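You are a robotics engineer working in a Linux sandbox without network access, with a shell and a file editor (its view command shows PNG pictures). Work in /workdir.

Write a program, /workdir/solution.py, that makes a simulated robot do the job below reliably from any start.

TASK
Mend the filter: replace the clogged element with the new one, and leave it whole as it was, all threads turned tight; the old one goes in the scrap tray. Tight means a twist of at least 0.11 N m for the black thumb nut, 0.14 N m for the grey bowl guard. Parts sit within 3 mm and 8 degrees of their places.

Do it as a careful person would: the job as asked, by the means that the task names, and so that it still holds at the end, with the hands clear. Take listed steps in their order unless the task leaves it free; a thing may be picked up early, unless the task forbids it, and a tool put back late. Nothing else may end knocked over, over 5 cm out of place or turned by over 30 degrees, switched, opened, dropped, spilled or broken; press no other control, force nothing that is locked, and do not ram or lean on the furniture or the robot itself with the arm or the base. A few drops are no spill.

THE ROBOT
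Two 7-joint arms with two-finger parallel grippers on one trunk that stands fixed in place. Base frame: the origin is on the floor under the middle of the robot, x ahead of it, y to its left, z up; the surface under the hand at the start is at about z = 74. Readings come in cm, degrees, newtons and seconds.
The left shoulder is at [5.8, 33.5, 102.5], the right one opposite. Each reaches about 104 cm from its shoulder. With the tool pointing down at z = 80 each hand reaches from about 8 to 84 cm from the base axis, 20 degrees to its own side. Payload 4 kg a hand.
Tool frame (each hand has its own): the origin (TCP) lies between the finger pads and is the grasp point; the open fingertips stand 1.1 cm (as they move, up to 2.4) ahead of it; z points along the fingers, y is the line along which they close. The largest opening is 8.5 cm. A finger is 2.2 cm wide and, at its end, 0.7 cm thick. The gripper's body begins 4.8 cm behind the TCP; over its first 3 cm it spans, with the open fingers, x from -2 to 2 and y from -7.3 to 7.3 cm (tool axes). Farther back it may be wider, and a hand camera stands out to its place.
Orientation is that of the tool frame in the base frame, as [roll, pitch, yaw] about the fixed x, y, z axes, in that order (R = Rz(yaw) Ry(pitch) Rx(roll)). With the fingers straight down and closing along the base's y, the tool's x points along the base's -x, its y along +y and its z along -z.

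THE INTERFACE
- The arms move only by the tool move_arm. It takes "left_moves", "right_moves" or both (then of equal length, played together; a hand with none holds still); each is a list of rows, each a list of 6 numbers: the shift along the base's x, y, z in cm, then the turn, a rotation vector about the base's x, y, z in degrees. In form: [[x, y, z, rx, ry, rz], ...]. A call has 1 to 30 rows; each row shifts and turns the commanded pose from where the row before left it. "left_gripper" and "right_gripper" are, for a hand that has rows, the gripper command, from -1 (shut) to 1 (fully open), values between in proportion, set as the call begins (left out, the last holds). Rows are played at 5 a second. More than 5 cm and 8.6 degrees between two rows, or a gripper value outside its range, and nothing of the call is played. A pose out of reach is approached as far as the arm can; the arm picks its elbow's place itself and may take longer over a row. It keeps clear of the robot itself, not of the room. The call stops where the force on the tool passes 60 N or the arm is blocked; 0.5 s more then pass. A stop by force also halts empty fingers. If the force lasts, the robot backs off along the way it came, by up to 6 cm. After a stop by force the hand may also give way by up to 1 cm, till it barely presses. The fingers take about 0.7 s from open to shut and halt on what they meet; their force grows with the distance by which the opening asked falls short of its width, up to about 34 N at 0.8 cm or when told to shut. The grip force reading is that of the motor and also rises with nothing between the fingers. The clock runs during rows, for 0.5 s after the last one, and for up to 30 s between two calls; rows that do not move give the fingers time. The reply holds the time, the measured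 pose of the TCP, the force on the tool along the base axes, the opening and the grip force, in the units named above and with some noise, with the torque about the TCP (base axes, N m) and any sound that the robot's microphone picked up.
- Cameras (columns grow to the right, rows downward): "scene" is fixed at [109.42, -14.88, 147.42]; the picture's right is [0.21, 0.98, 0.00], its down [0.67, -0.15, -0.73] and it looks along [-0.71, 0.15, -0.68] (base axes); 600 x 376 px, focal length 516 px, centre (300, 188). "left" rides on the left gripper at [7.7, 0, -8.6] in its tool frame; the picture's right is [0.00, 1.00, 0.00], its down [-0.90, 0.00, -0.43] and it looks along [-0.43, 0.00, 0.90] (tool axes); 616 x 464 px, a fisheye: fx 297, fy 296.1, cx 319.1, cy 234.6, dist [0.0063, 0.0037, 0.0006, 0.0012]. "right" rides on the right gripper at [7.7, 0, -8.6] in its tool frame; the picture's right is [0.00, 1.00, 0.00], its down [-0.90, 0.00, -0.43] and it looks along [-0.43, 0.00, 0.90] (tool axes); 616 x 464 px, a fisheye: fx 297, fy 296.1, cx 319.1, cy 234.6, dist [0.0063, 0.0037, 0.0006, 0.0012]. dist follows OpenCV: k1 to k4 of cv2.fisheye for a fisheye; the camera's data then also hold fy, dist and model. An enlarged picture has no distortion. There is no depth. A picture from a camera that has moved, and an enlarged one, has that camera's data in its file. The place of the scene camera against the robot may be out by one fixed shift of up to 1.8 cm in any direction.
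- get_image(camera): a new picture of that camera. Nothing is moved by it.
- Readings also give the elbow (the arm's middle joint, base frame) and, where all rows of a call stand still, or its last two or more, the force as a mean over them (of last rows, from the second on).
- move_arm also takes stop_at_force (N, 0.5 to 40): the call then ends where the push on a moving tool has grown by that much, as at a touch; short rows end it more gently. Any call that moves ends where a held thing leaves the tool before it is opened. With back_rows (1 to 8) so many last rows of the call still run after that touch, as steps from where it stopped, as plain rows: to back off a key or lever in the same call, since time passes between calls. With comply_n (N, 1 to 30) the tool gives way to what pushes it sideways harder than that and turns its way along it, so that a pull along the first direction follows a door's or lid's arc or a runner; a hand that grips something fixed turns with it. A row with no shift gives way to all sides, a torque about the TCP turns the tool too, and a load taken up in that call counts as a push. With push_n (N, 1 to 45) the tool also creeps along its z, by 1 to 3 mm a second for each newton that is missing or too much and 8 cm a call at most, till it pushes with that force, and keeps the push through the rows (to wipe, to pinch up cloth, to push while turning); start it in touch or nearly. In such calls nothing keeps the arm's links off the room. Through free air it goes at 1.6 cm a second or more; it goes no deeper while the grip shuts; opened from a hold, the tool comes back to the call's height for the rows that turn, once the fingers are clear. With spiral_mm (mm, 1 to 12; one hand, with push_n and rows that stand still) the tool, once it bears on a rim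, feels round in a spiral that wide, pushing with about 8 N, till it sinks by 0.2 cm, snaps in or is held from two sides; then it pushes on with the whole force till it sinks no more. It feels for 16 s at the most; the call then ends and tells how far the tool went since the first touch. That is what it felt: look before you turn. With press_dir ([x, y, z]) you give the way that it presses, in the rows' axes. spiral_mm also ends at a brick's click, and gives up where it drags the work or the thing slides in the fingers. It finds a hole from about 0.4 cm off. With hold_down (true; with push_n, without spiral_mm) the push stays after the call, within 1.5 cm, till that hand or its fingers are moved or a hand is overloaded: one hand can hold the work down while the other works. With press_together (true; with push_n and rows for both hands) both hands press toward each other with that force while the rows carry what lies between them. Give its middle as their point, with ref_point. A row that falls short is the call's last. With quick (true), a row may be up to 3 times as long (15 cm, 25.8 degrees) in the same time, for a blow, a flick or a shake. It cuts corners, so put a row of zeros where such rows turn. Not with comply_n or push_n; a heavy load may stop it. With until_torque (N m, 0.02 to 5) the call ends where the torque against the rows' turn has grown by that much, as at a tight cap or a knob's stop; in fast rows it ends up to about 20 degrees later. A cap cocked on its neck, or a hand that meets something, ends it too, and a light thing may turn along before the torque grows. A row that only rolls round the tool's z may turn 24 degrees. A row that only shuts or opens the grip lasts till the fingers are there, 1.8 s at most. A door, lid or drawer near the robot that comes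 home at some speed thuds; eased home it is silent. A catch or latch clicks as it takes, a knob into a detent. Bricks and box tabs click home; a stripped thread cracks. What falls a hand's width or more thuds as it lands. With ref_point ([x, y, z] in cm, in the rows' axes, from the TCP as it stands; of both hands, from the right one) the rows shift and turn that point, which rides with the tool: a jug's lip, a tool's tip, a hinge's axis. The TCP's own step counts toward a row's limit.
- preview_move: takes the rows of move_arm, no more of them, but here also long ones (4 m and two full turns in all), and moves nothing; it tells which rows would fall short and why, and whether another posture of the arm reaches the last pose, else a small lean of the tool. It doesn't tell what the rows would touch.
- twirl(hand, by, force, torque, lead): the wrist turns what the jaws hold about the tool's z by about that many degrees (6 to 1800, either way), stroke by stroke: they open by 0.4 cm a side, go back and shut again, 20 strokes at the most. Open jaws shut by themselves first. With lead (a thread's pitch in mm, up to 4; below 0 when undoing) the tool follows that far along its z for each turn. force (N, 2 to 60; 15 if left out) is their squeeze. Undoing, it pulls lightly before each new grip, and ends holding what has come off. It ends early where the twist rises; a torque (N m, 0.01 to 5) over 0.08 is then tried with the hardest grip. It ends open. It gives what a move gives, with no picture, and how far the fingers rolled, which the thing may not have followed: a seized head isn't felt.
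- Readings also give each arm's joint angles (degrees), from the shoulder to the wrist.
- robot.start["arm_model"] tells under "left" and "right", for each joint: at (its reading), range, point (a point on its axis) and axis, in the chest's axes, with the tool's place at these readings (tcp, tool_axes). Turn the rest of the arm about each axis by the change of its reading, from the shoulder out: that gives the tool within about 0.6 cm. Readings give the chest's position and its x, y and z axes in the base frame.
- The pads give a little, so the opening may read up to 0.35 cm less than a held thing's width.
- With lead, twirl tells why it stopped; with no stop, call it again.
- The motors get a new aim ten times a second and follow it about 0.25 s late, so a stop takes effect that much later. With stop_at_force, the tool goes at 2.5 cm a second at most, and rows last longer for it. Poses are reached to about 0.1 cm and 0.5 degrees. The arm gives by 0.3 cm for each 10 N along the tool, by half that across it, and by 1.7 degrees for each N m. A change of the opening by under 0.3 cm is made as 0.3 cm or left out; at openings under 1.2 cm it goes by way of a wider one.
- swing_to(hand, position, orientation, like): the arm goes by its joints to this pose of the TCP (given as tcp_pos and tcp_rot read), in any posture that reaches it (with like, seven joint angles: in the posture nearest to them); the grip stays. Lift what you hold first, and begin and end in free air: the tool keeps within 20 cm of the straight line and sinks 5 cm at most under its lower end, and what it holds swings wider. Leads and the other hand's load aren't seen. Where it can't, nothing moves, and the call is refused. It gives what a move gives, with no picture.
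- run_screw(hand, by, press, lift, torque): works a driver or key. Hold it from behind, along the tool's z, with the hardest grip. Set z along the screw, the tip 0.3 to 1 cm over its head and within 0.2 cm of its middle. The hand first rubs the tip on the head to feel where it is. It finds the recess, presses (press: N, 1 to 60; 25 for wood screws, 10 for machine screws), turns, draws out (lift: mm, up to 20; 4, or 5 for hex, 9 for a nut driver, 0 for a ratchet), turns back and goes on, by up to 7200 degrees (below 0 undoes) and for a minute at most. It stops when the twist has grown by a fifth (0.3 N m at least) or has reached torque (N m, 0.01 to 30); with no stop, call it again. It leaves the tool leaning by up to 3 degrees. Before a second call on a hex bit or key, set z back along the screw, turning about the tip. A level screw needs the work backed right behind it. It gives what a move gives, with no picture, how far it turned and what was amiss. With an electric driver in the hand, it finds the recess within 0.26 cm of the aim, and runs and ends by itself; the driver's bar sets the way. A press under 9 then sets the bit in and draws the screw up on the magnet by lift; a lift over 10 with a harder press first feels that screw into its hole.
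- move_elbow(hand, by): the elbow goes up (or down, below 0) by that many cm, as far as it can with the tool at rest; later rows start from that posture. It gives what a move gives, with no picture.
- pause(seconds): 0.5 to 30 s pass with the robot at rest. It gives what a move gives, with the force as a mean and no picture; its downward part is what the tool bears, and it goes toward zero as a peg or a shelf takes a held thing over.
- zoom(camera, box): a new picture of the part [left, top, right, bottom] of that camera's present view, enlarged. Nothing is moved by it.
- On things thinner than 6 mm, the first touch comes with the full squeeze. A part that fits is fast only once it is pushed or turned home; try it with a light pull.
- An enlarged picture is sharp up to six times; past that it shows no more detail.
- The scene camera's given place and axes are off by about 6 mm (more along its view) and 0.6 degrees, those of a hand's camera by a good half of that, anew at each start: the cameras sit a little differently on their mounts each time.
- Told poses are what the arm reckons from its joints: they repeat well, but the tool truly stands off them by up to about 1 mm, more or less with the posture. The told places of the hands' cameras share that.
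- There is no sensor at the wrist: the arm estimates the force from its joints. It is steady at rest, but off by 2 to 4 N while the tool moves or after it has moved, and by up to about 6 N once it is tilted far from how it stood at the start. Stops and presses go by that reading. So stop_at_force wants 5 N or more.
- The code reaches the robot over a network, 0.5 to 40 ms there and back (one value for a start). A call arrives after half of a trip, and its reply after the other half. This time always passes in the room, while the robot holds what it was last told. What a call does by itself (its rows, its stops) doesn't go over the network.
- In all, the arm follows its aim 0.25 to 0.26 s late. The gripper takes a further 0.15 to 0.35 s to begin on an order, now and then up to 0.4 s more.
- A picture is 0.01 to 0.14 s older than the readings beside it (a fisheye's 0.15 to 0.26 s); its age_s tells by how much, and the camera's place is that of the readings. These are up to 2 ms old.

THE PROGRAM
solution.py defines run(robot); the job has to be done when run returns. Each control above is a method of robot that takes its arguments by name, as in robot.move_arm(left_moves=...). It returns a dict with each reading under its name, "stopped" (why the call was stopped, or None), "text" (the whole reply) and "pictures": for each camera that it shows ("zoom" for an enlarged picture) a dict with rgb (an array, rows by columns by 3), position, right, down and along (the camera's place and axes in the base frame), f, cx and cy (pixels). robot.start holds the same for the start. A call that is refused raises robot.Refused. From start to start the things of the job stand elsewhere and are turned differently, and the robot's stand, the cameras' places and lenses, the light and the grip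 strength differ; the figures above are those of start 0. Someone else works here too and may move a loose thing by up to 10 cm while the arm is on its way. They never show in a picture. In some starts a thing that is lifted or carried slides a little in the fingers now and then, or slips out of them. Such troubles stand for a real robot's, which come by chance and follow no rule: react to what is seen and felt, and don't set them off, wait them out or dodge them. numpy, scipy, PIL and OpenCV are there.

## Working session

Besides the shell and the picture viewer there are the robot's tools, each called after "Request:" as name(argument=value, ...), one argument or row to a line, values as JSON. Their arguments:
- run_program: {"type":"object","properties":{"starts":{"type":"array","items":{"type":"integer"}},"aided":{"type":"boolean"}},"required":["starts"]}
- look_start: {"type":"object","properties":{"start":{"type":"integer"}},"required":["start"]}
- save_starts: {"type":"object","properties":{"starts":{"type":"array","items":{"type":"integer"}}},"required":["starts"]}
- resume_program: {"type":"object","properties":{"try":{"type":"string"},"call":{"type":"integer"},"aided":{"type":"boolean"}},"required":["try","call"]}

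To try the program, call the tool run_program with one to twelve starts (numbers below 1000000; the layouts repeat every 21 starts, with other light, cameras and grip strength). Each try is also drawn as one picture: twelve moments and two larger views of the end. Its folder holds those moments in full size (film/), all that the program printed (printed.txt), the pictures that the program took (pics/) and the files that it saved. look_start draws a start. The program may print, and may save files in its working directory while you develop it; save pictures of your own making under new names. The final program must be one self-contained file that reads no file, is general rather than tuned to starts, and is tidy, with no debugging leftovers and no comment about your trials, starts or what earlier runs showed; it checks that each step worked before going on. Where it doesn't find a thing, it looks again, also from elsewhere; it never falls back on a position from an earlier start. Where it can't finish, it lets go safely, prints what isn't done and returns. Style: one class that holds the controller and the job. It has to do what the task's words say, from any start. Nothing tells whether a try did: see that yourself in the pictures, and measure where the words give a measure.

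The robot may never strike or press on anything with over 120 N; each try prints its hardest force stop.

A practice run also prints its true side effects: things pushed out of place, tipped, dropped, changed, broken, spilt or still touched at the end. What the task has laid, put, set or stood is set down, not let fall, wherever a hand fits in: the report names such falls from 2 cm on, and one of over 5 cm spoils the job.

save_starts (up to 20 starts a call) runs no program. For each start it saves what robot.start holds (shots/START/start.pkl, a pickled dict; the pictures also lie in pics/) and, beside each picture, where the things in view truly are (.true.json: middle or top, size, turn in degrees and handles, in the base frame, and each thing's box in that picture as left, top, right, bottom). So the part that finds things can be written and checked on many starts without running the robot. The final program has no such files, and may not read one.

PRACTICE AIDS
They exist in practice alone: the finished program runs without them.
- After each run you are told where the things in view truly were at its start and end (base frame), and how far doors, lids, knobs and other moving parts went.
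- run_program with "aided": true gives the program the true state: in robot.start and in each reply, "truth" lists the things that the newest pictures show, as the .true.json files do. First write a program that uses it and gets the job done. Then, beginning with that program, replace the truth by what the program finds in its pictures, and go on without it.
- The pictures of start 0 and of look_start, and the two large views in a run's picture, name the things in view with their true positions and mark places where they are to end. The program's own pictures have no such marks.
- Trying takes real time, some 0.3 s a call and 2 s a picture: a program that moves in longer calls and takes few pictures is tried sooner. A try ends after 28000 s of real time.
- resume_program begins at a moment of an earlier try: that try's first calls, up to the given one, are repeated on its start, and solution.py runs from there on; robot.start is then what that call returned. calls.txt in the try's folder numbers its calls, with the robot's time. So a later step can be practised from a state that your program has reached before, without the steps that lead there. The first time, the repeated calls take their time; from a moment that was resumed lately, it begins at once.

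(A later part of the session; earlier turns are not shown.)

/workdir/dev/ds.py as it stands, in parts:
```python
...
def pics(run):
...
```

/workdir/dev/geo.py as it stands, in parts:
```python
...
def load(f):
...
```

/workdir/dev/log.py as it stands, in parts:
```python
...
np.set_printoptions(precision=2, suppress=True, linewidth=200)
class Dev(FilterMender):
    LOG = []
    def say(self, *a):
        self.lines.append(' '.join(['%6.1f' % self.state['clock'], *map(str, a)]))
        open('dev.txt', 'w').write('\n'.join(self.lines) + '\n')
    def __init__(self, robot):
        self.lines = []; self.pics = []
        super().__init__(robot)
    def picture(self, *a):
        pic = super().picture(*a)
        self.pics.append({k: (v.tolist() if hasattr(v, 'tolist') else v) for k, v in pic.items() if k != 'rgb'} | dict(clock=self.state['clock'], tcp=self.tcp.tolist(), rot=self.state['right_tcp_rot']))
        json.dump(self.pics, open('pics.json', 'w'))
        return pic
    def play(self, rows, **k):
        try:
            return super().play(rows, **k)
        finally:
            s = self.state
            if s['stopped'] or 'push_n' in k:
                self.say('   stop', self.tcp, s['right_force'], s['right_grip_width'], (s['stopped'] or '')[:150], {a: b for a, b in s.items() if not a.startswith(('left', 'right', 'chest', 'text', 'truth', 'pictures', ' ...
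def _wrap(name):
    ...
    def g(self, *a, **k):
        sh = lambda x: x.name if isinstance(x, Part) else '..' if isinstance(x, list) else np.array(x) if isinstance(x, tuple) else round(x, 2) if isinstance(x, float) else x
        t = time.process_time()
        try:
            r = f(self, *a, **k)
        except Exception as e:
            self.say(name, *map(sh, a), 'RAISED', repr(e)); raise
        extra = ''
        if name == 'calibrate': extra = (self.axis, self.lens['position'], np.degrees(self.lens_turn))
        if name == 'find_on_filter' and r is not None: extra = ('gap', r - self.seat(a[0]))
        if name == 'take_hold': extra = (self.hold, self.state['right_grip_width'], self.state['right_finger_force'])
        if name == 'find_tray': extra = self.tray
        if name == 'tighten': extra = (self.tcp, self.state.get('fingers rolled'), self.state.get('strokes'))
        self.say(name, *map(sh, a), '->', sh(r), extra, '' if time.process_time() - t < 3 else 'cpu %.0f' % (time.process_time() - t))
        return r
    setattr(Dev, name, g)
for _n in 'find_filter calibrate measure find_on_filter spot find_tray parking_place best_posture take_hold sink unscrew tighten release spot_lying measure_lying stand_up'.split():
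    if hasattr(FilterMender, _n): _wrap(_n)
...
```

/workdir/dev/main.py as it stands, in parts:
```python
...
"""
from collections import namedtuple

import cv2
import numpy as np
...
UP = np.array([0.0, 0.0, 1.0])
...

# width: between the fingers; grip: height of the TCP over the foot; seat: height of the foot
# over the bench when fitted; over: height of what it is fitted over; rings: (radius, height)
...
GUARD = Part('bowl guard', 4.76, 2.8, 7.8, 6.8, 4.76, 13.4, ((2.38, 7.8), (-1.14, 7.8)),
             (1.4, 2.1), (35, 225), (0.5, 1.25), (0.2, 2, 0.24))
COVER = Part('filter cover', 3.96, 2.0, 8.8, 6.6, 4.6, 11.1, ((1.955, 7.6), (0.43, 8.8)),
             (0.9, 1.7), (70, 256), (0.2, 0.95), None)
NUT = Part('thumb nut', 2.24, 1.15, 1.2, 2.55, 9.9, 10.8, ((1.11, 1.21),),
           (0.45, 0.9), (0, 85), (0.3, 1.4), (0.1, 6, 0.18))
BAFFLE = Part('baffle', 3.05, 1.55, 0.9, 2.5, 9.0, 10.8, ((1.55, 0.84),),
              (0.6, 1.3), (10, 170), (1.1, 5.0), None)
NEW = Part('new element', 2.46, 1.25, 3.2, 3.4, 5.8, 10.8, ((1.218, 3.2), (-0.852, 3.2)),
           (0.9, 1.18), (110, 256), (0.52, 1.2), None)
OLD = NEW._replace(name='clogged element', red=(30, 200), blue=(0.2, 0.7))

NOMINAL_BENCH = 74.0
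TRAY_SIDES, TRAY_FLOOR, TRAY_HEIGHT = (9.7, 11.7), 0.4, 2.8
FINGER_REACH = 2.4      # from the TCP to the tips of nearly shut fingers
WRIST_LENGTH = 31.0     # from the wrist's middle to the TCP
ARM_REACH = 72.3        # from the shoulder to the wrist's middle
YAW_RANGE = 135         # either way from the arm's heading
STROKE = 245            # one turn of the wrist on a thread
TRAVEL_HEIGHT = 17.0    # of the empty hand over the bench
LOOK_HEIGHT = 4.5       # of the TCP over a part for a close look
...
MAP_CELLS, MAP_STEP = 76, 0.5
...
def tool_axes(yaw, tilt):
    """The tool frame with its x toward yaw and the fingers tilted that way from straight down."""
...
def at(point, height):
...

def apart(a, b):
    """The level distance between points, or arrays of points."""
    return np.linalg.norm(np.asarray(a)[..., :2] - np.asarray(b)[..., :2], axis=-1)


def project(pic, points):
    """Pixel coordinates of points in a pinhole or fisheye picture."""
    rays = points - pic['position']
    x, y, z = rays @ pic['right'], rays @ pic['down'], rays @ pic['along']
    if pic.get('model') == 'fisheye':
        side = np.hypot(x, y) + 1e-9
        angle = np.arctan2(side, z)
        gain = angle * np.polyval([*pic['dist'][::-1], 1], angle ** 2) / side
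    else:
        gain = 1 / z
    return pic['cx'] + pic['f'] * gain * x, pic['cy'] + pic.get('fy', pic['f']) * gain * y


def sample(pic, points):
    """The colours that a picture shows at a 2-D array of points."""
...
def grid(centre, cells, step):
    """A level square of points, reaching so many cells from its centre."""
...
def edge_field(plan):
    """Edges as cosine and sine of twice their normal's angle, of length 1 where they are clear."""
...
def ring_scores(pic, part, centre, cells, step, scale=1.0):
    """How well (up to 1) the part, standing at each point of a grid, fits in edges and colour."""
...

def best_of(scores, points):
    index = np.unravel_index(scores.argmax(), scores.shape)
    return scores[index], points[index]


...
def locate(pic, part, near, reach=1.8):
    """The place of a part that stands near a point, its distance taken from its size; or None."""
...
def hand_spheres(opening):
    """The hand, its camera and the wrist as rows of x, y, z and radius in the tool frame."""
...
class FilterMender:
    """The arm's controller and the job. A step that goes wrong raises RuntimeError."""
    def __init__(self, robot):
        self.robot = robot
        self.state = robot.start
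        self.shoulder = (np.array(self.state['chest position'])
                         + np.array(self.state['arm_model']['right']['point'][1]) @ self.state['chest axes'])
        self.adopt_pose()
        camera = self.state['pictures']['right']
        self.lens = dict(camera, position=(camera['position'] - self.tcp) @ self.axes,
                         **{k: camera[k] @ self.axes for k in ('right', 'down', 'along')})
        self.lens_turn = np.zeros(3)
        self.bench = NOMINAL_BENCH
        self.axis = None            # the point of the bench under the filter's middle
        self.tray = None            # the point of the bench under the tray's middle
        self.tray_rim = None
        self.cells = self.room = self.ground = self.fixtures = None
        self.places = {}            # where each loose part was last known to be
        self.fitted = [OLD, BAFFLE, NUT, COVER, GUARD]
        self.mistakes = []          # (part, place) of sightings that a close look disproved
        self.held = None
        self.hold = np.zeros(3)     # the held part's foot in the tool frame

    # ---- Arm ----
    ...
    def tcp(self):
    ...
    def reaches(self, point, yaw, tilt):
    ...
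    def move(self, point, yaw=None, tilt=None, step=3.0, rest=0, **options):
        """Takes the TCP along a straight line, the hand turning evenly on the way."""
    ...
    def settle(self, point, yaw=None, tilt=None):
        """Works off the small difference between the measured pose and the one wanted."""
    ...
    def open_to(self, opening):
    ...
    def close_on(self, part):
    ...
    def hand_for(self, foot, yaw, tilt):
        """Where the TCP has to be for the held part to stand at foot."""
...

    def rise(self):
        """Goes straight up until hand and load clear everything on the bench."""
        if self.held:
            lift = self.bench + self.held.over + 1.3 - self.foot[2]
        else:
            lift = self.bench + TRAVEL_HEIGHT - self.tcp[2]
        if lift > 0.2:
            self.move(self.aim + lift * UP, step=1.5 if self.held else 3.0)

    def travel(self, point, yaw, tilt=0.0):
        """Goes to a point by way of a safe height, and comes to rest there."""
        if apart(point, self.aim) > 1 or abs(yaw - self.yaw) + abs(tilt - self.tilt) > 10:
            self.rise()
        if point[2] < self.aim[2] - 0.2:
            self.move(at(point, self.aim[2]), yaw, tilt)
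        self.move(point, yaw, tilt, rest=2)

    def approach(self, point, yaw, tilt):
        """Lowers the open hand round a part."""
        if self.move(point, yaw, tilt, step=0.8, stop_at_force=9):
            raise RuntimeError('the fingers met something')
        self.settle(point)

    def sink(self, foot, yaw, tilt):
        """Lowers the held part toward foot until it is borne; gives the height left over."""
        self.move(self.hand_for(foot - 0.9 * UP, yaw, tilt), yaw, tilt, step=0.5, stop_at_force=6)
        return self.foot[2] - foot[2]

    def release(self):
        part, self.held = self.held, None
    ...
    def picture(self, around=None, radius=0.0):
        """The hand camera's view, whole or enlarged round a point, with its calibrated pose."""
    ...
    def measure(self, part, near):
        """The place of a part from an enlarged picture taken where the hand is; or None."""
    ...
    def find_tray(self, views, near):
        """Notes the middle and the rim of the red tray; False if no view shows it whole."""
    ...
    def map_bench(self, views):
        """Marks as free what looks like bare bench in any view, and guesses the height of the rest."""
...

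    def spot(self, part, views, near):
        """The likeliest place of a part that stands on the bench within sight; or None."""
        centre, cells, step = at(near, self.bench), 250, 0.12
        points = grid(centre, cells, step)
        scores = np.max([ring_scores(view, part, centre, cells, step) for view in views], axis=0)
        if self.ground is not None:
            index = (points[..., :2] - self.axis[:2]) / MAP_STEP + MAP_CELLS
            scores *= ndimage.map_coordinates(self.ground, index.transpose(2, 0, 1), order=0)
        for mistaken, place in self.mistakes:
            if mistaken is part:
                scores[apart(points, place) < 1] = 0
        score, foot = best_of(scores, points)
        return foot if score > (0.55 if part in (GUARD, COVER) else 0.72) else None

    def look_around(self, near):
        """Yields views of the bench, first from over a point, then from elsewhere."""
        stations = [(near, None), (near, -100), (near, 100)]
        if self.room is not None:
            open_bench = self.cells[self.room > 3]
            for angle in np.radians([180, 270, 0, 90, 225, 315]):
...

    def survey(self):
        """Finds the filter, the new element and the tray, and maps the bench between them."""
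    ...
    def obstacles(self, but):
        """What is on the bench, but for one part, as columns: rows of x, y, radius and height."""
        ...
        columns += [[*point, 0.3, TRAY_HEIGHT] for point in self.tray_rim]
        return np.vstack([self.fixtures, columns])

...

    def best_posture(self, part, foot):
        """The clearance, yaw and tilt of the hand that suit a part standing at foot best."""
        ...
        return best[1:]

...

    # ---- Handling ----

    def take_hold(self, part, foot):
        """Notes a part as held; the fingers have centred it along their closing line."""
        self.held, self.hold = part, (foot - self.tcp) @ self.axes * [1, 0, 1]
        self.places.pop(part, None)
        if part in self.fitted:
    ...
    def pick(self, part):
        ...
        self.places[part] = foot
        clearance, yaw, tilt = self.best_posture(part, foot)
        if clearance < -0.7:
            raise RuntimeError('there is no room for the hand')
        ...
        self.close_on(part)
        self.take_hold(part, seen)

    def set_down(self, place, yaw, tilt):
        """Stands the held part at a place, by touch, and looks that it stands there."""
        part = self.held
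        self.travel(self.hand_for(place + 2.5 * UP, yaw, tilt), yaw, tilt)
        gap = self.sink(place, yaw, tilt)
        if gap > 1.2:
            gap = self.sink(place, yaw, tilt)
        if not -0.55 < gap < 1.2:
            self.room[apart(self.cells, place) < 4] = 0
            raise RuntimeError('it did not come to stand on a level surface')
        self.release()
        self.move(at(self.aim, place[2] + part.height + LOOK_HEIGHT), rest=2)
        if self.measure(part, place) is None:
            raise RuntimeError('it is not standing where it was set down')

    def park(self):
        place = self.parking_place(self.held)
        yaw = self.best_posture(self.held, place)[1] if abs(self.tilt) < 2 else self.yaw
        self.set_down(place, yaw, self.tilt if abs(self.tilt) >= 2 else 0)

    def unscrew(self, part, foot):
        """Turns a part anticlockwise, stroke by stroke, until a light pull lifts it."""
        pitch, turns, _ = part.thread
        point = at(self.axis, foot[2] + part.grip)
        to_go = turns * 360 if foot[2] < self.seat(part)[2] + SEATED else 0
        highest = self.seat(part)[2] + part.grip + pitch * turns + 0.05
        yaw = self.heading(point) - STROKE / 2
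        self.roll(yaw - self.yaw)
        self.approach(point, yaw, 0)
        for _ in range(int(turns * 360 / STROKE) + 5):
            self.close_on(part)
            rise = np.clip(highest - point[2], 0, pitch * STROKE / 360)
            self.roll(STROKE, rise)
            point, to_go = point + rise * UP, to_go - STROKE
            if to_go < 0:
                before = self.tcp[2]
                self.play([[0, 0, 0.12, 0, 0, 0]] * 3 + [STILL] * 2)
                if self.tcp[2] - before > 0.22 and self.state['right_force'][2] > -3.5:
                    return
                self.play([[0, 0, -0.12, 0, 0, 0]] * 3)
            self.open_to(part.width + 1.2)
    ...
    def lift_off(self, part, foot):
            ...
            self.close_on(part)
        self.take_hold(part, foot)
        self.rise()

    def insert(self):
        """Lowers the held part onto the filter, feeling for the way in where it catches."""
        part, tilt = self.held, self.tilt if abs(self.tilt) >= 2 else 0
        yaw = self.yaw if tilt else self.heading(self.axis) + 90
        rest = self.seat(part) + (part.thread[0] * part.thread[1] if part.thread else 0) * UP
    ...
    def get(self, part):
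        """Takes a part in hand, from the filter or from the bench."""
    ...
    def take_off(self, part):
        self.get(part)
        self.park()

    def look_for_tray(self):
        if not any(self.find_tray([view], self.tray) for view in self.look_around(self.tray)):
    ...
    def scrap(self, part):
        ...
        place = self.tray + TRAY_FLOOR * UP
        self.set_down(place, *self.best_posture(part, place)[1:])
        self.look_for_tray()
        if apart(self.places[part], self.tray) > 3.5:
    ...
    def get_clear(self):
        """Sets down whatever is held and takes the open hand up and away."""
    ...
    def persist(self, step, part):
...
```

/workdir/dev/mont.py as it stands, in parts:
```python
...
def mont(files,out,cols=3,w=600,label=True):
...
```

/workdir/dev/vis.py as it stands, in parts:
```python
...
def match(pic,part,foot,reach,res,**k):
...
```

View /workdir/pics/m.png

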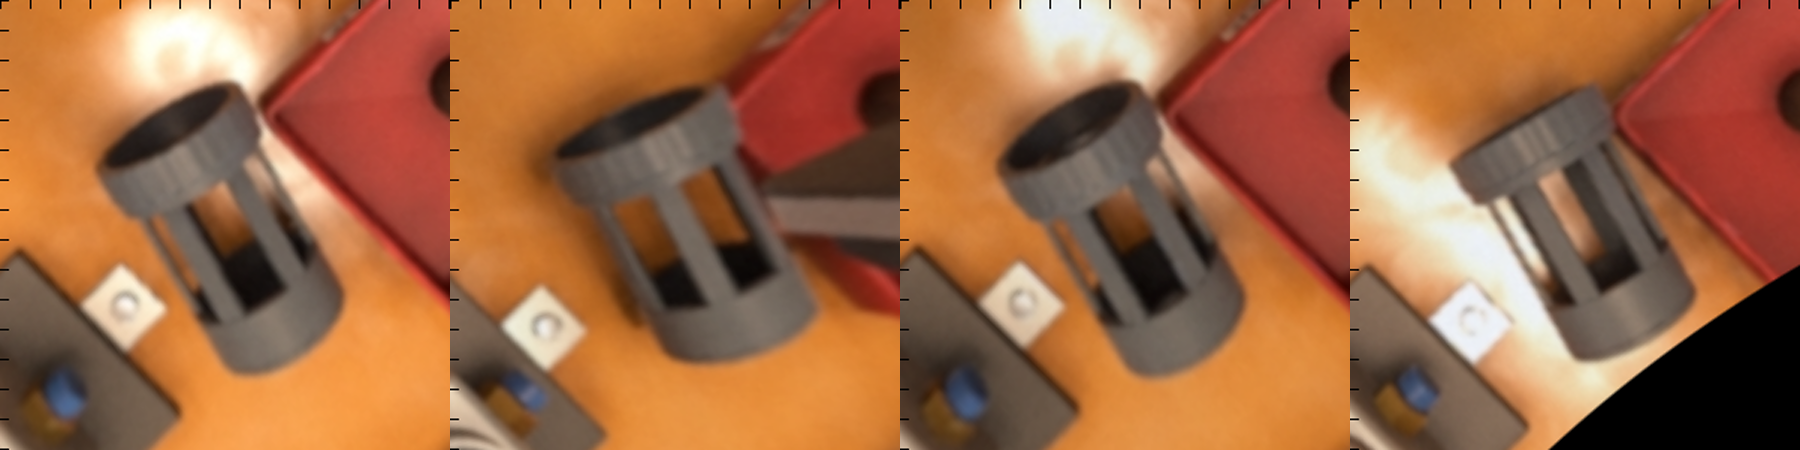

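```bash
cd /workdir; cp dev/main.py dev/main_019.py; cat > dev/lie.py <<'E'
from main import *
BODY={GUARD:((2.8,0,1.4),(2.38,1.4,7.8)),COVER:((2.0,0,7.6),(0.43,7.6,8.8)),NUT:((1.13,0,1.2),),BAFFLE:((1.55,0,0.9),),NEW:((1.23,0,3.2),),OLD:((1.23,0,3.2),)}
def level(bearing):
    return np.array([np.cos(np.radians(bearing)), np.sin(np.radians(bearing)), 0])

def outlines(part, eyes):
    """Yields the pieces of the outline of a part that lies along x, round the origin, as each eye sees them on the level of its axis."""
    body = BODY[part]
    x, y, z = eyes.T[..., None]
    facing, reach = np.arctan2(y, z), np.hypot(y, z)
    pieces = []
    for radius, low, high in body:
        along = np.linspace(low, high, int((high - low) / part.height * 8) + 3) - part.height / 2
        pieces += [(radius, along, facing + sign * np.arccos(radius / reach)) for sign in (-1, 1)]
    for sign, radius, end in ((-1, body[0][0], body[0][1]), (1, body[-1][0], body[-1][2])):
        along = end - part.height / 2
        pieces.append((radius, along, facing + np.pi * (sign * (x - along) > 0) + np.linspace(-1.2, 1.2, 7)))
    for radius, along, angle in pieces:
        gain = z / (z - radius * np.cos(angle))
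        yield x + (along - x) * gain + 1j * (y + (radius * np.sin(angle) - y) * gain)

def lying_scores(pic, part, middles, bearings, step):
    """How well (up to 1) the part fits the edges, lying with its middle at each point and its top toward each bearing."""
    centre = (middles.min(0) + middles.max(0)) / 2
    cells = int((abs(middles - centre).max() + part.height + part.radius) / step)
    field = edge_field(sample(pic, grid(centre, cells, step))) @ [1, -1j]
    offsets = (middles - centre)[:, :2, None].transpose(0, 2, 1) @ [1, 1j]
    scores = []
    for bearing in bearings:
        turn = Rotation.from_euler('z', bearing, degrees=True).as_matrix()
        fits = []
        for piece in outlines(part, (pic['position'] - middles) @ turn):
            piece = (offsets + piece * np.exp(1j * np.radians(bearing))) / step + cells * (1 + 1j)
            run, spots = np.diff(piece), (piece[:, 1:] + piece[:, :-1]) / 2
            edges = field[np.clip(np.rint(spots.real).astype(int), 0, 2 * cells), np.clip(np.rint(spots.imag).astype(int), 0, 2 * cells)]
            fits.append(-(edges * run / run.conj()).real)
        scores.append(np.hstack(fits).mean(1))
    return np.array(scores)
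E
cat > dev/t8.py <<'E'
import sys,time; sys.path.insert(0,'/workdir/dev')
from lie import *; from ds import pics
np.set_printoptions(precision=2,suppress=True)
def test(run,part,t0,t1,truth,step,n):
  for p in [p for p in pics(run) if t0<p['clock']<t1 and p.get('model')=='fisheye'][:n]:
    t=time.time()
    M=grid(at(p['tcp'],74.05+BODY[part][-1 if part!=COVER else 0][0]+(0.2 if part is GUARD else 0)),int(20/step),step).reshape(-1,3)
    B=np.arange(0,180,7.5 if part.height>5 else 15)
    S=lying_scores(p,part,M,B,step*0.8)
    s=S.max(0); near=apart(M,truth)<1.5
    i=np.where(near,s,-1).argmax(); j=np.where(apart(M,truth)>3,s,-1).argmax()
    print(p['file'][-14:],'true %.2f'%s[i],M[i],B[S[:,i].argmax()],'false %.2f'%s[j],M[j],'%.1fs'%(time.time()-t))
test('runs/019_start7',GUARD,572,999,[57.3,7.5],0.25,7)
test('runs/019_start19',NUT,250,270,[57.4,8.5],0.15,7)
test('runs/019_start19',NUT,286,420,[57.2,6.7],0.15,5)
E
python3 dev/t8.py
```

```text
/410_right.png true 0.90 [57.26  7.41 76.63] 30.0 false 0.73 [69.76 -2.84 76.63] 1.4s
/413_right.png true 0.74 [57.26  7.88 76.63] 30.0 false 0.75 [68.76  1.63 76.63] 1.4s
/415_right.png true 0.85 [57.22  7.4  76.63] 30.0 false 0.65 [69.22 -2.35 76.63] 1.4s
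/417_right.png true 0.80 [57.28  7.6  76.63] 30.0 false 0.73 [68.78 -1.65 76.63] 1.4s
/419_right.png true 0.09 [ 45.87 -37.65  76.63] 67.5 false 0.56 [68.37 -3.65 76.63] 1.3s
/421_right.png true 0.79 [57.07  7.68 76.63] 22.5 false 0.57 [62.32  0.43 76.63] 1.5s
/423_right.png true 0.85 [57.23  7.5  76.63] 30.0 false 0.70 [66.48 -5.75 76.63] 1.4s
/186_right.png true 0.80 [57.51  8.3  75.18] 105 false 0.86 [50.46 -3.55 75.18] 2.0s
/189_right.png true 0.92 [57.39  8.44 75.18] 105 false 0.91 [50.79 -3.86 75.18] 2.0s
/235_right.png true 0.09 [55.72  6.83 75.18] 120 false 0.89 [50.02 -3.82 75.18] 1.9s
/243_right.png true 0.50 [55.92  6.12 75.18] 30 false 0.95 [49.92 -3.93 75.18] 2.0s
/247_right.png true 0.84 [57.19  6.85 75.18] 120 false 0.90 [63.19 -3.65 75.18] 1.9s
/271_right.png true 0.68 [57.25  6.58 75.18] 135 false 0.90 [50.05 -3.92 75.18] 1.9s
/294_right.png true 0.90 [57.27  6.54 75.18] 135 false 0.85 [50.52 -3.66 75.18] 1.9s
```

```bash
cd /workdir; python3 - <<'E'
import re
s=open('dev/main.py').read()
def rep(a,b,n=1):
    global s
    assert s.count(a)>=1,a
    if n==1: assert s.count(a)==1,(a,s.count(a))
    s=s.replace(a,b)
def between(a,b,new):
    global s
    i=s.index(a); j=s.index(b,i); s=s[:i]+new+s[j:]
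rep("from collections import namedtuple\n","from collections import namedtuple\nfrom functools import partial\n")
between("# width: between the fingers","NOMINAL_BENCH",'''# body: (radius, from, to) of the cylinders that it is made of; width: between the fingers;
# grip: height of the TCP over the foot; seat: height of the foot over the bench when fitted;
# over: height of what it is fitted over; rings: (radius, height) of its top's edges, holes with
# a radius below 0; face: radii of the top between which it has the colour given by red (level)
# and blue (share of red); thread: (pitch, turns, torque to aim at).
Part = namedtuple('Part', 'name radius height body width grip seat over rings face red blue thread')
GUARD = Part('bowl guard', 2.8, 7.8, ((2.8, 0, 1.4), (2.38, 1.4, 7.8)), 4.76, 6.8, 4.76, 13.4,
             ((2.38, 7.8), (-1.14, 7.8)), (1.4, 2.1), (35, 225), (0.5, 1.25), (0.2, 2, 0.24))
COVER = Part('filter cover', 2.0, 8.8, ((2.0, 0, 7.6), (0.43, 7.6, 8.8)), 3.96, 6.6, 4.6, 11.1,
             ((1.955, 7.6), (0.43, 8.8)), (0.9, 1.7), (70, 256), (0.2, 0.95), None)
NUT = Part('thumb nut', 1.15, 1.2, ((1.13, 0, 1.2),), 2.24, 2.55, 9.9, 10.8,
           ((1.11, 1.21),), (0.45, 0.9), (0, 85), (0.3, 1.4), (0.1, 6, 0.18))
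BAFFLE = Part('baffle', 1.55, 0.9, ((1.55, 0, 0.9),), 3.05, 2.5, 9.0, 10.8,
              ((1.55, 0.84),), (0.6, 1.3), (10, 170), (1.1, 5.0), None)
NEW = Part('new element', 1.25, 3.2, ((1.23, 0, 3.2),), 2.46, 3.4, 5.8, 10.8,
           ((1.218, 3.2), (-0.852, 3.2)), (0.9, 1.18), (110, 256), (0.52, 1.2), None)
OLD = NEW._replace(name='clogged element', red=(30, 200), blue=(0.2, 0.7))

''')
rep("STROKE = 245 ","TURNS = range(-YAW_RANGE, YAW_RANGE + 1, 15)\nSIDE_TURNS = (-105, -90, -75, -60, -45, 45, 60, 75, 90, 105)\nSTROKE = 245 ")
rep('''def apart(a, b):''','''def level(bearing):
    return np.array([np.cos(np.radians(bearing)), np.sin(np.radians(bearing)), 0])


def apart(a, b):''')
rep('''def best_of(scores, points):''','''def outline(part, eyes):
    """The outline of a part lying along x, as each eye sees it on the level of the part's axis.

    Yields its pieces as complex numbers from the part's middle, one row for each eye.
    """
    x, y, z = eyes.T[..., None]
    facing = np.arctan2(y, z)
    pieces = [(radius, np.linspace(low, high, int(8 * (high - low) / part.height) + 3) - part.height / 2,
               facing + sign * np.arccos(radius / np.hypot(y, z)))
              for radius, low, high in part.body for sign in (-1, 1)]
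    for radius, end in ((part.body[0][0], -part.height / 2), (part.body[-1][0], part.height / 2)):
        pieces.append((radius, end, facing + np.pi * (x / end > 1) + np.linspace(-1.2, 1.2, 7)))
    for radius, along, angle in pieces:
        gain = z / (z - radius * np.cos(angle))
        yield x + (along - x) * gain + 1j * (y + (radius * np.sin(angle) - y) * gain)


def match_lying(pic, part, middles, bearings, step):
    """The score (up to 1), middle and bearing of the lying pose that fits the edges best."""
    centre = (middles.min(0) + middles.max(0)) / 2
    cells = int((abs(middles - centre).max() + part.height + part.radius) / step)
    edges = edge_field(sample(pic, grid(centre, cells, step))) @ [1, -1j]
    offsets = (middles - centre) @ [[1], [1j], [0]]
    matches = []
    for bearing in bearings:
        fits = []
        for piece in outline(part, Rotation.from_euler('z', -bearing, degrees=True).apply(pic['position'] - middles)):
            piece = (offsets + piece * np.exp(1j * np.radians(bearing))) / step
            run, spots = np.diff(piece), (piece[:, 1:] + piece[:, :-1]) / 2
            index = tuple(np.clip(np.int32(c + cells + 0.5), 0, 2 * cells) for c in (spots.real, spots.imag))
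            fits.append(-(edges[index] * run / run.conj()).real)
        matches.append((*best_of(np.hstack(fits).mean(1), middles), bearing))
    return max(matches, key=lambda match: match[0])


def best_of(scores, points):''')
rep("""        self.hold = np.zeros(3)     # the held part's foot in the tool frame
""","""        self.hold = np.zeros(3)     # the point on which the held part is to rest, in the tool frame
        self.hold_tilt = 0.0        # the hand's tilt at which it rests on that point
""")
between("    def rise(self):","    def sink(self",'''    def rise(self):
        """Goes straight up until hand and load clear everything on the bench."""
        height = self.held.over + 1.3 + np.linalg.norm(self.hold) if self.held else TRAVEL_HEIGHT
        if self.bench + height > self.tcp[2] + 0.2:
            self.move(at(self.aim, self.bench + height), step=1.5 if self.held else 3.0)

    def travel(self, point, yaw, tilt=0.0):
        """Goes to a point by way of a safe height, unwieldy tilts left off, and comes to rest."""
        if apart(point, self.aim) > 1 or abs(yaw - self.yaw) + abs(tilt - self.tilt) > 10:
            self.rise()
            if not -12 < self.tilt < 40:
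                self.move(self.aim, tilt=0)
            if not -12 < tilt < 40:
                self.move(at(point, self.aim[2]), yaw, 0)
        if point[2] < self.aim[2] - 0.2:
            self.move(at(point, self.aim[2]), yaw, tilt)
        self.move(point, yaw, tilt, rest=2)

    def approach(self, point, yaw, tilt, slack=0.0):
        """Lowers the open hand round a part; a touch within slack of the end is taken for the ground."""
        if self.move(point, yaw, tilt, step=0.8, stop_at_force=9):
            if self.tcp[2] > point[2] + slack or not slack:
                self.bumps += [[*(self.tcp + self.axes @ tip[:3])[:2], 0.2, self.tcp[2] - self.bench]
                               for tip in hand_spheres(self.state['right_grip_width'])[[0, 4]]]
                raise RuntimeError('the fingers met something')
            point = at(point, self.tcp[2] + 0.2)
        self.settle(point)

''')
rep("""        self.held = None
        self.hold""","""        self.bumps = []             # columns where the fingers met something
        self.held = None
        self.hold""")
between("    def spot(self, part, views, near):","    def look_around",'''    def may_hold(self, part, points):
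        """Which points are on or near bare bench and not known to hold something else."""
        possible = np.ones(points.shape[:-1], bool)
        if self.ground is not None:
            index = (points[..., :2] - self.axis[:2]) / MAP_STEP + MAP_CELLS
            possible &= ndimage.map_coordinates(self.ground, np.moveaxis(index, -1, 0), order=0)
        for mistaken, place in self.mistakes:
            if mistaken is part:
                possible &= apart(points, place) > 1
        return possible

    def spot(self, part, views, near):
        """The likeliest place of a part that stands on the bench within sight; or None."""
        centre, cells, step = at(near, self.bench), 250, 0.12
        points = grid(centre, cells, step)
        scores = np.max([ring_scores(view, part, centre, cells, step) for view in views], axis=0)
        score, foot = best_of(scores * self.may_hold(part, points), points)
        return foot if score > (0.55 if part in (GUARD, COVER) else 0.72) else None

    def spot_lying(self, part, view):
        """The likeliest place of a part that lies on its side within sight; or None."""
        step = 0.25 if part.height > 5 else 0.15
        points = grid(at(self.tcp, self.bench + part.radius), int(22 / step), step)
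        middles = points[self.may_hold(part, points) & (apart(points, self.axis) > 3 + part.radius)]
        score, middle, _ = match_lying(view, part, middles, np.arange(0, 180, 2 / step), 0.8 * step)
        return middle if score > 0.55 else None

    def inspect(self, part, near):
        """The middle and the axis of a part, from a look straight down on it; or None."""
        def hand_at(yaw, tilt):
            return at(near - tool_axes(yaw, tilt) @ self.lens['position'], self.bench + TRAVEL_HEIGHT)

        _, yaw, tilt = self.best_posture(part, hand_at, self.postures(near))
        self.travel(hand_at(yaw, tilt), yaw, tilt)
        pic = self.picture(at(near, self.bench + part.radius), part.height / 2 + part.radius + 2)
        middles = grid(at(near, self.bench + part.radius), 12, 0.15).reshape(-1, 3)
        _, middle, bearing = match_lying(pic, part, middles, np.arange(0, 360, 5), 0.12)
        middles = grid(middle, 6, 0.04).reshape(-1, 3)
        lying, middle, bearing = match_lying(pic, part, middles, bearing + np.arange(-8, 9), 0.06)
        foot = locate(pic, part, at(near, self.bench))
        standing = 0 if foot is None else ring_scores(pic, part, foot, 2, 0.06).max()
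        self.scores = lying, standing
        if max(lying, standing) < 0.55:
            return None
        return (middle, level(bearing)) if lying > standing else (foot + part.height / 2 * UP, UP)

    def search(self, part):
        """Finds a part that may have fallen; gives its middle and its axis."""
        near = self.places[part]
        self.open_to(part.width + 1.6)
        for view in self.look_around(near):
            for guess in (self.spot(part, [view], near), self.spot_lying(part, view)):
                pose = None if guess is None else self.inspect(part, guess)
                if pose is not None:
                    self.places[part] = at(pose[0], self.bench)
                    return pose
                if guess is not None:
                    self.mistakes.append((part, guess))
        raise RuntimeError('it was not found')

''')
rep("return np.vstack([self.fixtures, columns])","return np.vstack([self.fixtures, columns + self.bumps])")
between("    def best_posture(self","    # ---- Handling",'''    def postures(self, point, turns=TURNS, tilts=range(0, 36, 7)):
        """Postures of the hand near a point as rows of yaw, tilt and cost."""
        return [(self.heading(point) + turn, tilt, 0.06 * tilt) for turn in turns for tilt in tilts]

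    def best_posture(self, part, hand_at, postures):
        """The clearance, yaw and tilt of the posture that suits best, the TCP being hand_at(yaw, tilt)."""
        columns = self.obstacles(but=part)
        spheres = hand_spheres(part.width + 1.6)
        rated = []
        for yaw, tilt, cost in postures:
            point = hand_at(yaw, tilt)
            if all(self.reaches(at(point, z), yaw, tilt) for z in (point[2], self.bench + part.over + part.grip + 1.3)):
                centres = point + spheres[:, :3] @ tool_axes(yaw, tilt).T
                near = columns[apart(columns, centres[-3]) < 25]
                beside = np.maximum(apart(centres[:, None], near) - near[:, 2], 0)
                above = np.maximum(centres[:, None, 2] - self.bench - near[:, 3], 0)
                clearance = (np.hypot(beside, above) - spheres[:, 3:]).min(initial=9)
                rated.append((min(clearance, 2) - cost - 0.001 * abs(yaw - self.yaw), clearance, yaw, tilt))
        if not rated:
            raise RuntimeError('it is out of reach')
        return max(rated)[1:]

    def free_places(self, part):
        """Yields places for a part, first those near the filter that leave room round everything."""
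        tall = part.height > 5
        cost = apart(self.cells, self.axis) + 8 * np.maximum(part.radius + 3.5 - self.room, 0)
        neighbours = [(self.axis, 13 if tall else 11), (self.tray, 14 if tall else 11)]
        neighbours += [(place, 11.5 if tall or p.height > 5 else 8)
                       for p, place in self.places.items() if p is not part]
        for place, distance in neighbours:
            cost += 6 * np.maximum(distance - apart(self.cells, place), 0)
        cost[(self.room < part.radius + 1) | (apart(self.cells, self.shoulder) > 67)] = np.inf
        while np.isfinite(cost).any():
            place = best_of(-cost, self.cells)[1]
            yield place
            cost[apart(self.cells, place) < 2] = np.inf

''')
rep('''    def take_hold(self, part, foot):
        """Notes a part as held; the fingers have centred it along their closing line."""
        self.held, self.hold = part, (foot - self.tcp) @ self.axes * [1, 0, 1]
''','''    def take_hold(self, part, foot, tilt):
        """Notes a part as held; the fingers have centred it along their closing line."""
        self.held, self.hold, self.hold_tilt = part, (foot - self.tcp) @ self.axes * [1, 0, 1], tilt
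''')
rep("clearance, yaw, tilt = self.best_posture(part, foot)\n","clearance, yaw, tilt = self.best_posture(part, partial(self.grip_point, part, foot), self.postures(foot))\n")
rep("self.take_hold(part, seen)","self.take_hold(part, seen, tilt)")
rep("self.take_hold(part, foot)\n","self.take_hold(part, foot, 0)\n")
between("    def set_down(self","    def unscrew",'''    def set_down(self, place, yaw, tilt):
        """Sets the held part down at a place, by touch."""
        part = self.held
        self.travel(self.hand_for(place + 2.5 * UP, yaw, tilt), yaw, tilt)
        gap = self.sink(place, yaw, tilt)
        if gap > 1.2:
            gap = self.sink(place, yaw, tilt)
        if not -0.55 < gap < 1.2:
            self.room[apart(self.cells, place) < 4] = 0
            raise RuntimeError('it did not come to rest on a level surface')
        self.release()
        self.move(at(self.aim, max(self.aim[2], place[2] + part.height) + LOOK_HEIGHT), rest=2)

    def park(self, turns=TURNS):
        """Sets the held part down at a free place of the bench."""
        for place in self.free_places(self.held):
            postures = self.postures(place, turns if self.hold_tilt < 40 else SIDE_TURNS, [self.hold_tilt])
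            clearance, yaw, tilt = self.best_posture(self.held, partial(self.hand_for, place), postures)
            if clearance > 1:
                return self.set_down(place, yaw, tilt)
        raise RuntimeError('there is no free place on the bench')

    def check_standing(self, part):
        if self.measure(part, self.places[part]) is None:
            raise RuntimeError('it is not standing where it was set down')

    def turn_over(self, part, middle, axis):
        """Gives a part a quarter turn toward upright, or else lays it where that is easier."""
        grip = middle + max(part.rings[0][1] - part.height / 2 - 1.5, 0.3) * axis

        def hand_at(yaw, tilt):
            lean = np.radians(tilt)
            depth = (grip[2] - self.bench - 0.15 - FINGER_WIDTH / 2 * abs(np.sin(lean))) / np.cos(lean)
            shift = -0.7 * level(yaw) * (part.height < 2 and axis[2] != 0)
            return grip + shift + (min(depth, 1.4) - FINGER_REACH) * tool_axes(yaw, tilt)[:, 2]

        heading = self.heading(middle)
        if axis[2]:
            postures = self.postures(middle, tilts=[-30])
        else:
            turn = (np.degrees(np.arctan2(axis[1], axis[0])) - heading + 180) % 360 - 180
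            postures = [(heading + turn, tilt, 0.02 * tilt) for tilt in (-30, -15)]
            postures += [(heading + t, tilt, 1 + 0.02 * tilt) for t in (turn - 180, turn, turn + 180)
                         for tilt in (0, 15, 30)]
            postures = [p for p in postures if abs(p[0] - heading) < YAW_RANGE + 15]
        clearance, yaw, tilt = self.best_posture(part, hand_at, postures)
        self.travel(hand_at(yaw, tilt) + (2 * part.radius + 1) * UP, yaw, tilt)
        self.approach(hand_at(yaw, tilt), yaw, tilt, slack=1.0)
        self.close_on(part)
        down = -level(yaw) if tilt < 0 else -UP
        extent = part.height / 2 if abs(down @ axis) > 0.5 else part.radius
        self.take_hold(part, middle + extent * down, tilt + 90 if tilt < 0 else tilt)
        self.park(SIDE_TURNS if tilt < 0 else (-105, -90, 90, 105))

    def stand_up(self, part):
        """Finds a part that is off the filter and brings it upright."""
        for _ in range(4):
            middle, axis = self.search(part)
            if axis[2] > 0:
                return
            self.turn_over(part, middle, axis)
        raise RuntimeError('it does not come to stand')

''')
rep("WRIST_LENGTH = 31.0","FINGER_WIDTH = 2.2\nWRIST_LENGTH = 31.0")
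rep("part, tilt = self.held, self.tilt if abs(self.tilt) >= 2 else 0\n","part, tilt = self.held, self.hold_tilt\n")
rep("""        self.get(part)
        self.park()
""","""        self.get(part)
        self.park()
        self.check_standing(part)
""")
rep("""        self.set_down(place, *self.best_posture(part, place)[1:])
""","""        self.set_down(place, *self.best_posture(part, partial(self.hand_for, place), self.postures(place))[1:])
        self.check_standing(part)
""")
open('dev/main.py','w').write(s)
l=open('dev/log.py').read()
l=l.replace("rot=self.state['right_tcp_rot']))","rot=self.state['right_tcp_rot'], truth=self.truth))")
l=l.replace("""    def picture(self, *a):
        pic = super().picture(*a)
""","""    def picture(self, *a):
        pic = super().picture(*a)
        self.truth = self.robot.last.get('truth')
""")
l=l.replace("""        super().__init__(robot)
""","""        super().__init__(Spy(robot))
""")
l=l.replace("class Dev(FilterMender):","""class Spy:
    def __init__(self, robot): self._r = robot; self.last = robot.start
    def __getattr__(self, n):
        f = getattr(self._r, n)
        if n in ('start', 'Refused'): return f
        def g(**k):
            self.last = f(**k); return self.last
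        return g
class Dev(FilterMender):""")
l=l.replace("np.array(x) if isinstance(x, tuple)","'f' if callable(x) or isinstance(x, (dict, range)) else np.hstack(x) if isinstance(x, tuple)")
l=l.replace("if name == 'find_tray'","if name == 'inspect': extra = (np.array(self.scores), [(t['centre'], t['tilt'], t['yaw']) for t in self.truth or [] if a[0].name in t['name']])\n        if name in ('sink', 'turn_over'): extra = np.int32(self.state['right_joint angles'])\n        if name == 'find_tray'")
l=l.replace("parking_place best_posture take_hold","take_hold").replace("spot_lying measure_lying stand_up","spot_lying inspect turn_over stand_up")
l=l.replace("(s['stopped'] or '')[:150]","(s['stopped'] or '').split('): ')[-1][:40]")
open('dev/log.py','w').write(l)
E
cat > dev/x2.py <<'E'
class X(Dev):
    def run(self):
        self.survey()
        for p in (GUARD, COVER, NUT, BAFFLE): self.persist(self.take_off, p)
        self.persist(self.scrap, OLD)
        for p in (NUT, BAFFLE, NEW, COVER, GUARD):
            try:
                self.say('=== LAY', p.name)
                m, a = self.search(p); self.turn_over(p, m, a)
                top = level(self.yaw)
                m, a = self.search(p)
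                if p in (NUT, BAFFLE) and not a[2]:
                    self.say('FLIP', a @ top)
                    a = -a * np.sign(a @ top)
                    for _ in range(2):
                        y0 = np.degrees(np.arctan2(a[1], a[0]))
                        self.turn_over(p, m, a)
                        if self.hold_tilt > 40: break
                        want = level(self.yaw) * np.sign(a @ level(self.picked_yaw))
                        m, a = self.search(p); a = a * np.sign(a @ want)
                self.stand_up(p)
            except RuntimeError as e:
                self.say('FAILED', e); self.get_clear()
        for p in (NEW, BAFFLE, NUT, COVER, GUARD): self.persist(self.put_on, p)
        self.get_clear()
    def take_hold(self, *a):
        self.picked_yaw = self.yaw; super().take_hold(*a)
def run(robot):
    X(robot).run()
E
cat dev/main.py dev/log.py dev/x2.py > solution.py; python3 -c "import solution"; tail -22 dev/log.py | cut -c1-220
```

```text
    def g(self, *a, **k):
        sh = lambda x: x.name if isinstance(x, Part) else '..' if isinstance(x, list) else 'f' if callable(x) or isinstance(x, (dict, range)) else np.hstack(x) if isinstance(x, tuple) else round(x, 2) if isinstance(x, fl
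        t = time.process_time()
        try:
            r = f(self, *a, **k)
        except Exception as e:
            self.say(name, *map(sh, a), 'RAISED', repr(e)); raise
        extra = ''
        if name == 'calibrate': extra = (self.axis, self.lens['position'], np.degrees(self.lens_turn))
        if name == 'find_on_filter' and r is not None: extra = ('gap', r - self.seat(a[0]))
        if name == 'take_hold': extra = (self.hold, self.state['right_grip_width'], self.state['right_finger_force'])
        if name == 'inspect': extra = (np.array(self.scores), [(t['centre'], t['tilt'], t['yaw']) for t in self.truth or [] if a[0].name in t['name']])
        if name in ('sink', 'turn_over'): extra = np.int32(self.state['right_joint angles'])
        if name == 'find_tray': extra = self.tray
        if name == 'tighten': extra = (self.tcp, self.state.get('fingers rolled'), self.state.get('strokes'))
        self.say(name, *map(sh, a), '->', sh(r), extra, '' if time.process_time() - t < 3 else 'cpu %.0f' % (time.process_time() - t))
        return r
    setattr(Dev, name, g)
for _n in 'find_filter calibrate measure find_on_filter spot find_tray take_hold sink unscrew tighten release spot_lying inspect turn_over stand_up'.split():
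    if hasattr(FilterMender, _n): _wrap(_n)
def run(robot):
    Dev(robot).run()
```

```bash
cd /workdir; sed -i 's/top = level(self.yaw)/top = -level(self.yaw)/' dev/x2.py; cat > dev/mock.py <<'E'
import sys,time,pickle,glob,re; sys.path.insert(0,'/workdir/dev')
from main import *; from ds import pics
np.set_printoptions(precision=2,suppress=True,linewidth=200)
class Mock:
    class Refused(Exception): pass
    def __init__(s): s.start=pickle.load(open('/workdir/shots/7/start.pkl','rb')); s.s=dict(s.start); s.s['stopped']=None
    def move_arm(s,right_moves=None,**k):
        p=np.array(s.s['right_tcp_pos']); R=Rotation.from_euler('xyz',s.s['right_tcp_rot'],degrees=True)
        for r in right_moves or []: p=p+r[:3]; R=Rotation.from_rotvec(r[3:],degrees=True)*R
        s.s=dict(s.s,right_tcp_pos=p.tolist(),right_tcp_rot=R.as_euler('xyz',degrees=True).tolist()); return s.s
def setup(run):
    P=pics(run); txt=open(run+'/dev.txt').read()
    num=lambda t:np.array([float(v) for v in re.findall(r'-?\d+\.\d*',t)])
    m=FilterMender(Mock()); m.axis=num(re.search(r'calibrate.*?array\((.*?)\)',txt)[1]); m.bench=m.axis[2]
    V=[p for p in P if p['clock']<28 and p.get('model')=='fisheye']
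    m.places[NEW]=m.spot(NEW,V,m.axis); m.find_tray(V,m.axis); m.map_bench(V); return m,P
if __name__=='__main__':
  for run in sorted(glob.glob('runs/019_*')):
    m,P=setup(run); m.fitted=[]
    for p in (GUARD,COVER,NUT,BAFFLE): m.places[p]=next(m.free_places(p))
    m.close_on=lambda p:None; out=[]
    def sd(place,yaw,tilt): out.append('%s %d/%d'%(place[:2],yaw-m.heading(place),tilt)); m.places[m.held]=place; m.held=None
    m.set_down=sd; m.play0=m.play
    m.play=lambda rows,**k:(setattr(m,'state',dict(m.state)),m.robot.s.update(right_grip_width=9),m.play0(rows,**k))[2]
    print(run,m.axis,[m.places[p][:2] for p in m.places]); t=time.time()
    for p in (GUARD,NUT):
      for b in (0,90,180,270):
        old=m.places[p]
        try: m.turn_over(p,old+p.radius*UP,level(b))
        except RuntimeError as e: out.append(str(e)); m.held=None
        m.places[p]=old
    print('   ',out,'%.0fs'%(time.time()-t))
E
python3 dev/mock.py
```

```text
runs/019_start1 [62.15 -4.25 74.02] [array([ 76.79, -11.81]), array([49.15, -4.25]), array([ 57.15, -16.25]), array([58.65,  6.25]), array([ 68.65, -14.75])]
    ['[49.15 -4.25] -90/0', '[49.15 -4.25] -45/60', '[49.15 -4.25] -45/60', '[49.15 -4.25] -45/60', '[58.65  6.25] 90/0', '[58.65  6.25] 90/15', 'there is no free place on the bench', '[58.65  6.25] 90/0'] 1s
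runs/019_start17 [ 65.76 -14.9   74.05] [array([68.76, -8.3 ]), array([ 52.76, -14.9 ]), array([57.76, -4.4 ]), array([ 72.76, -31.4 ]), array([46.26, -5.4 ])]
    ['[ 52.76 -14.9 ] -105/15', '[ 52.76 -14.9 ] 105/75', '[ 52.76 -14.9 ] -90/0', '[ 52.76 -14.9 ] 90/60', '[ 72.76 -31.4 ] 105/0', 'there is no free place on the bench', '[ 72.76 -31.4 ] 105/0', '[ 70.26 -42.9 ] -90/60'] 1s
runs/019_start19 [56.97 -4.03 74.03] [array([49.29,  4.85]), array([ 51.97, -16.03]), array([ 63.97, -15.03]), array([57.47,  6.97]), array([45.47, -6.53])]
    ['[ 51.97 -16.03] -90/0', '[ 51.97 -16.03] -75/75', '[ 51.97 -16.03] -90/0', '[ 51.97 -16.03] 90/0', '[57.47  6.97] 105/0', '[57.47  6.97] 90/15', '[ 40.97 -19.53] -90/60', '[57.47  6.97] 90/15'] 0s
runs/019_start2 [56.99 -3.96 74.06] [array([56.75,  3.48]), array([ 51.99, -15.96]), array([ 63.99, -14.96]), array([46.99,  1.04]), array([ 41.49, -10.96])]
    ['[ 51.99 -15.96] 90/0', '[ 52.49 -17.96] -75/75', '[ 51.99 -15.96] -90/0', '[ 51.99 -15.96] 90/0', 'there is no free place on the bench', '[46.99  1.04] 90/0', '[ 40.99 -19.46] -90/60', '[ 40.99 -19.46] -90/60'] 1s
runs/019_start3 [62.26  2.87 74.07] [array([ 57.46, -10.45]), array([49.26,  2.87]), array([39.76,  9.37]), array([66.76, -7.13]), array([50.26, -8.13])]
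    ['[49.26  3.37] 105/0', '[49.26  3.37] 75/75', '[49.26  3.37] 75/75', '[49.26  3.37] 75/60', '[66.76 -7.13] -90/0', 'there is no free place on the bench', '[66.76 -7.13] -90/0', 'there is no free place on the bench'] 2s
runs/019_start6 [62.22 -4.23 74.09] [array([75.3 , -6.39]), array([49.22, -4.23]), array([57.22,  7.77]), array([ 70.72, -16.73]), array([45.72,  6.77])]
    ['[49.22 -4.23] -90/0', '[49.22 -4.23] 75/60', '[49.22 -4.23] 90/75', '[49.22 -4.23] 90/75', '[ 70.72 -16.73] 105/0', 'there is no free place on the bench', '[ 70.72 -16.73] 105/0', '[ 70.72 -16.73] 75/60'] 1s
runs/019_start7 [65.78 -0.69 74.09] [array([83.9 , -9.09]), array([52.78, -0.69]), array([ 60.78, -12.69]), array([ 70.78, -18.69]), array([45.28,  8.31])]
    ['[52.78 -0.69] -90/0', '[52.78 -2.69] -105/60', '[53.28 -8.69] -105/75', '[53.28 -8.69] -105/75', '[ 70.78 -18.69] -90/0', 'there is no free place on the bench', '[ 70.78 -18.69] -90/0', '[ 68.28 -14.69] 90/60'] 1s
runs/019_start8 [65.77 -7.74 74.04] [array([75.73, -9.54]), array([52.77, -7.74]), array([ 60.77, -19.74]), array([62.27,  2.76]), array([ 71.27, -18.74])]
    ['[52.77 -7.74] -90/15', '[52.77 -7.74] -45/60', '[52.77 -7.74] -90/0', '[52.77 -7.74] -45/60', '[62.27  2.76] 105/0', '[43.77 -0.24] -105/30', 'there is no free place on the bench', 'there is no free place on the bench'] 2s
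```

```bash
cd /workdir; cat > dev/t9.py <<'E'
from mock import *
from mont import mont
ims=[]
for run in sorted(glob.glob('runs/019_*')):
    m,P=setup(run); V=[p for p in P if p['clock']<28 and p.get('model')=='fisheye']
    S=np.array([sample(v,m.cells) for v in V]); ok=S.sum(-1)>30
    med=np.nan_to_num(np.nanmedian(np.where(ok[...,None],S,np.nan),0))
    h=np.zeros(m.cells.shape[:2]); 
    for x,y,r,z in m.fixtures:
        i,j=np.int32(np.rint((np.array([x,y])-m.axis[:2])/MAP_STEP+MAP_CELLS)); h[i:i+2,j:j+2]=z
    ims+=[np.uint8(med[::-1,::-1,::-1]).copy(),cv2.applyColorMap(np.uint8(h*9)[::-1,::-1].copy(),cv2.COLORMAP_JET)]
mont(ims,'pics/m.png',6,300)
E
python3 dev/t9.py 2>&1 | grep -v -i -e warn -e nanmedian
```

```text
(no output)
```

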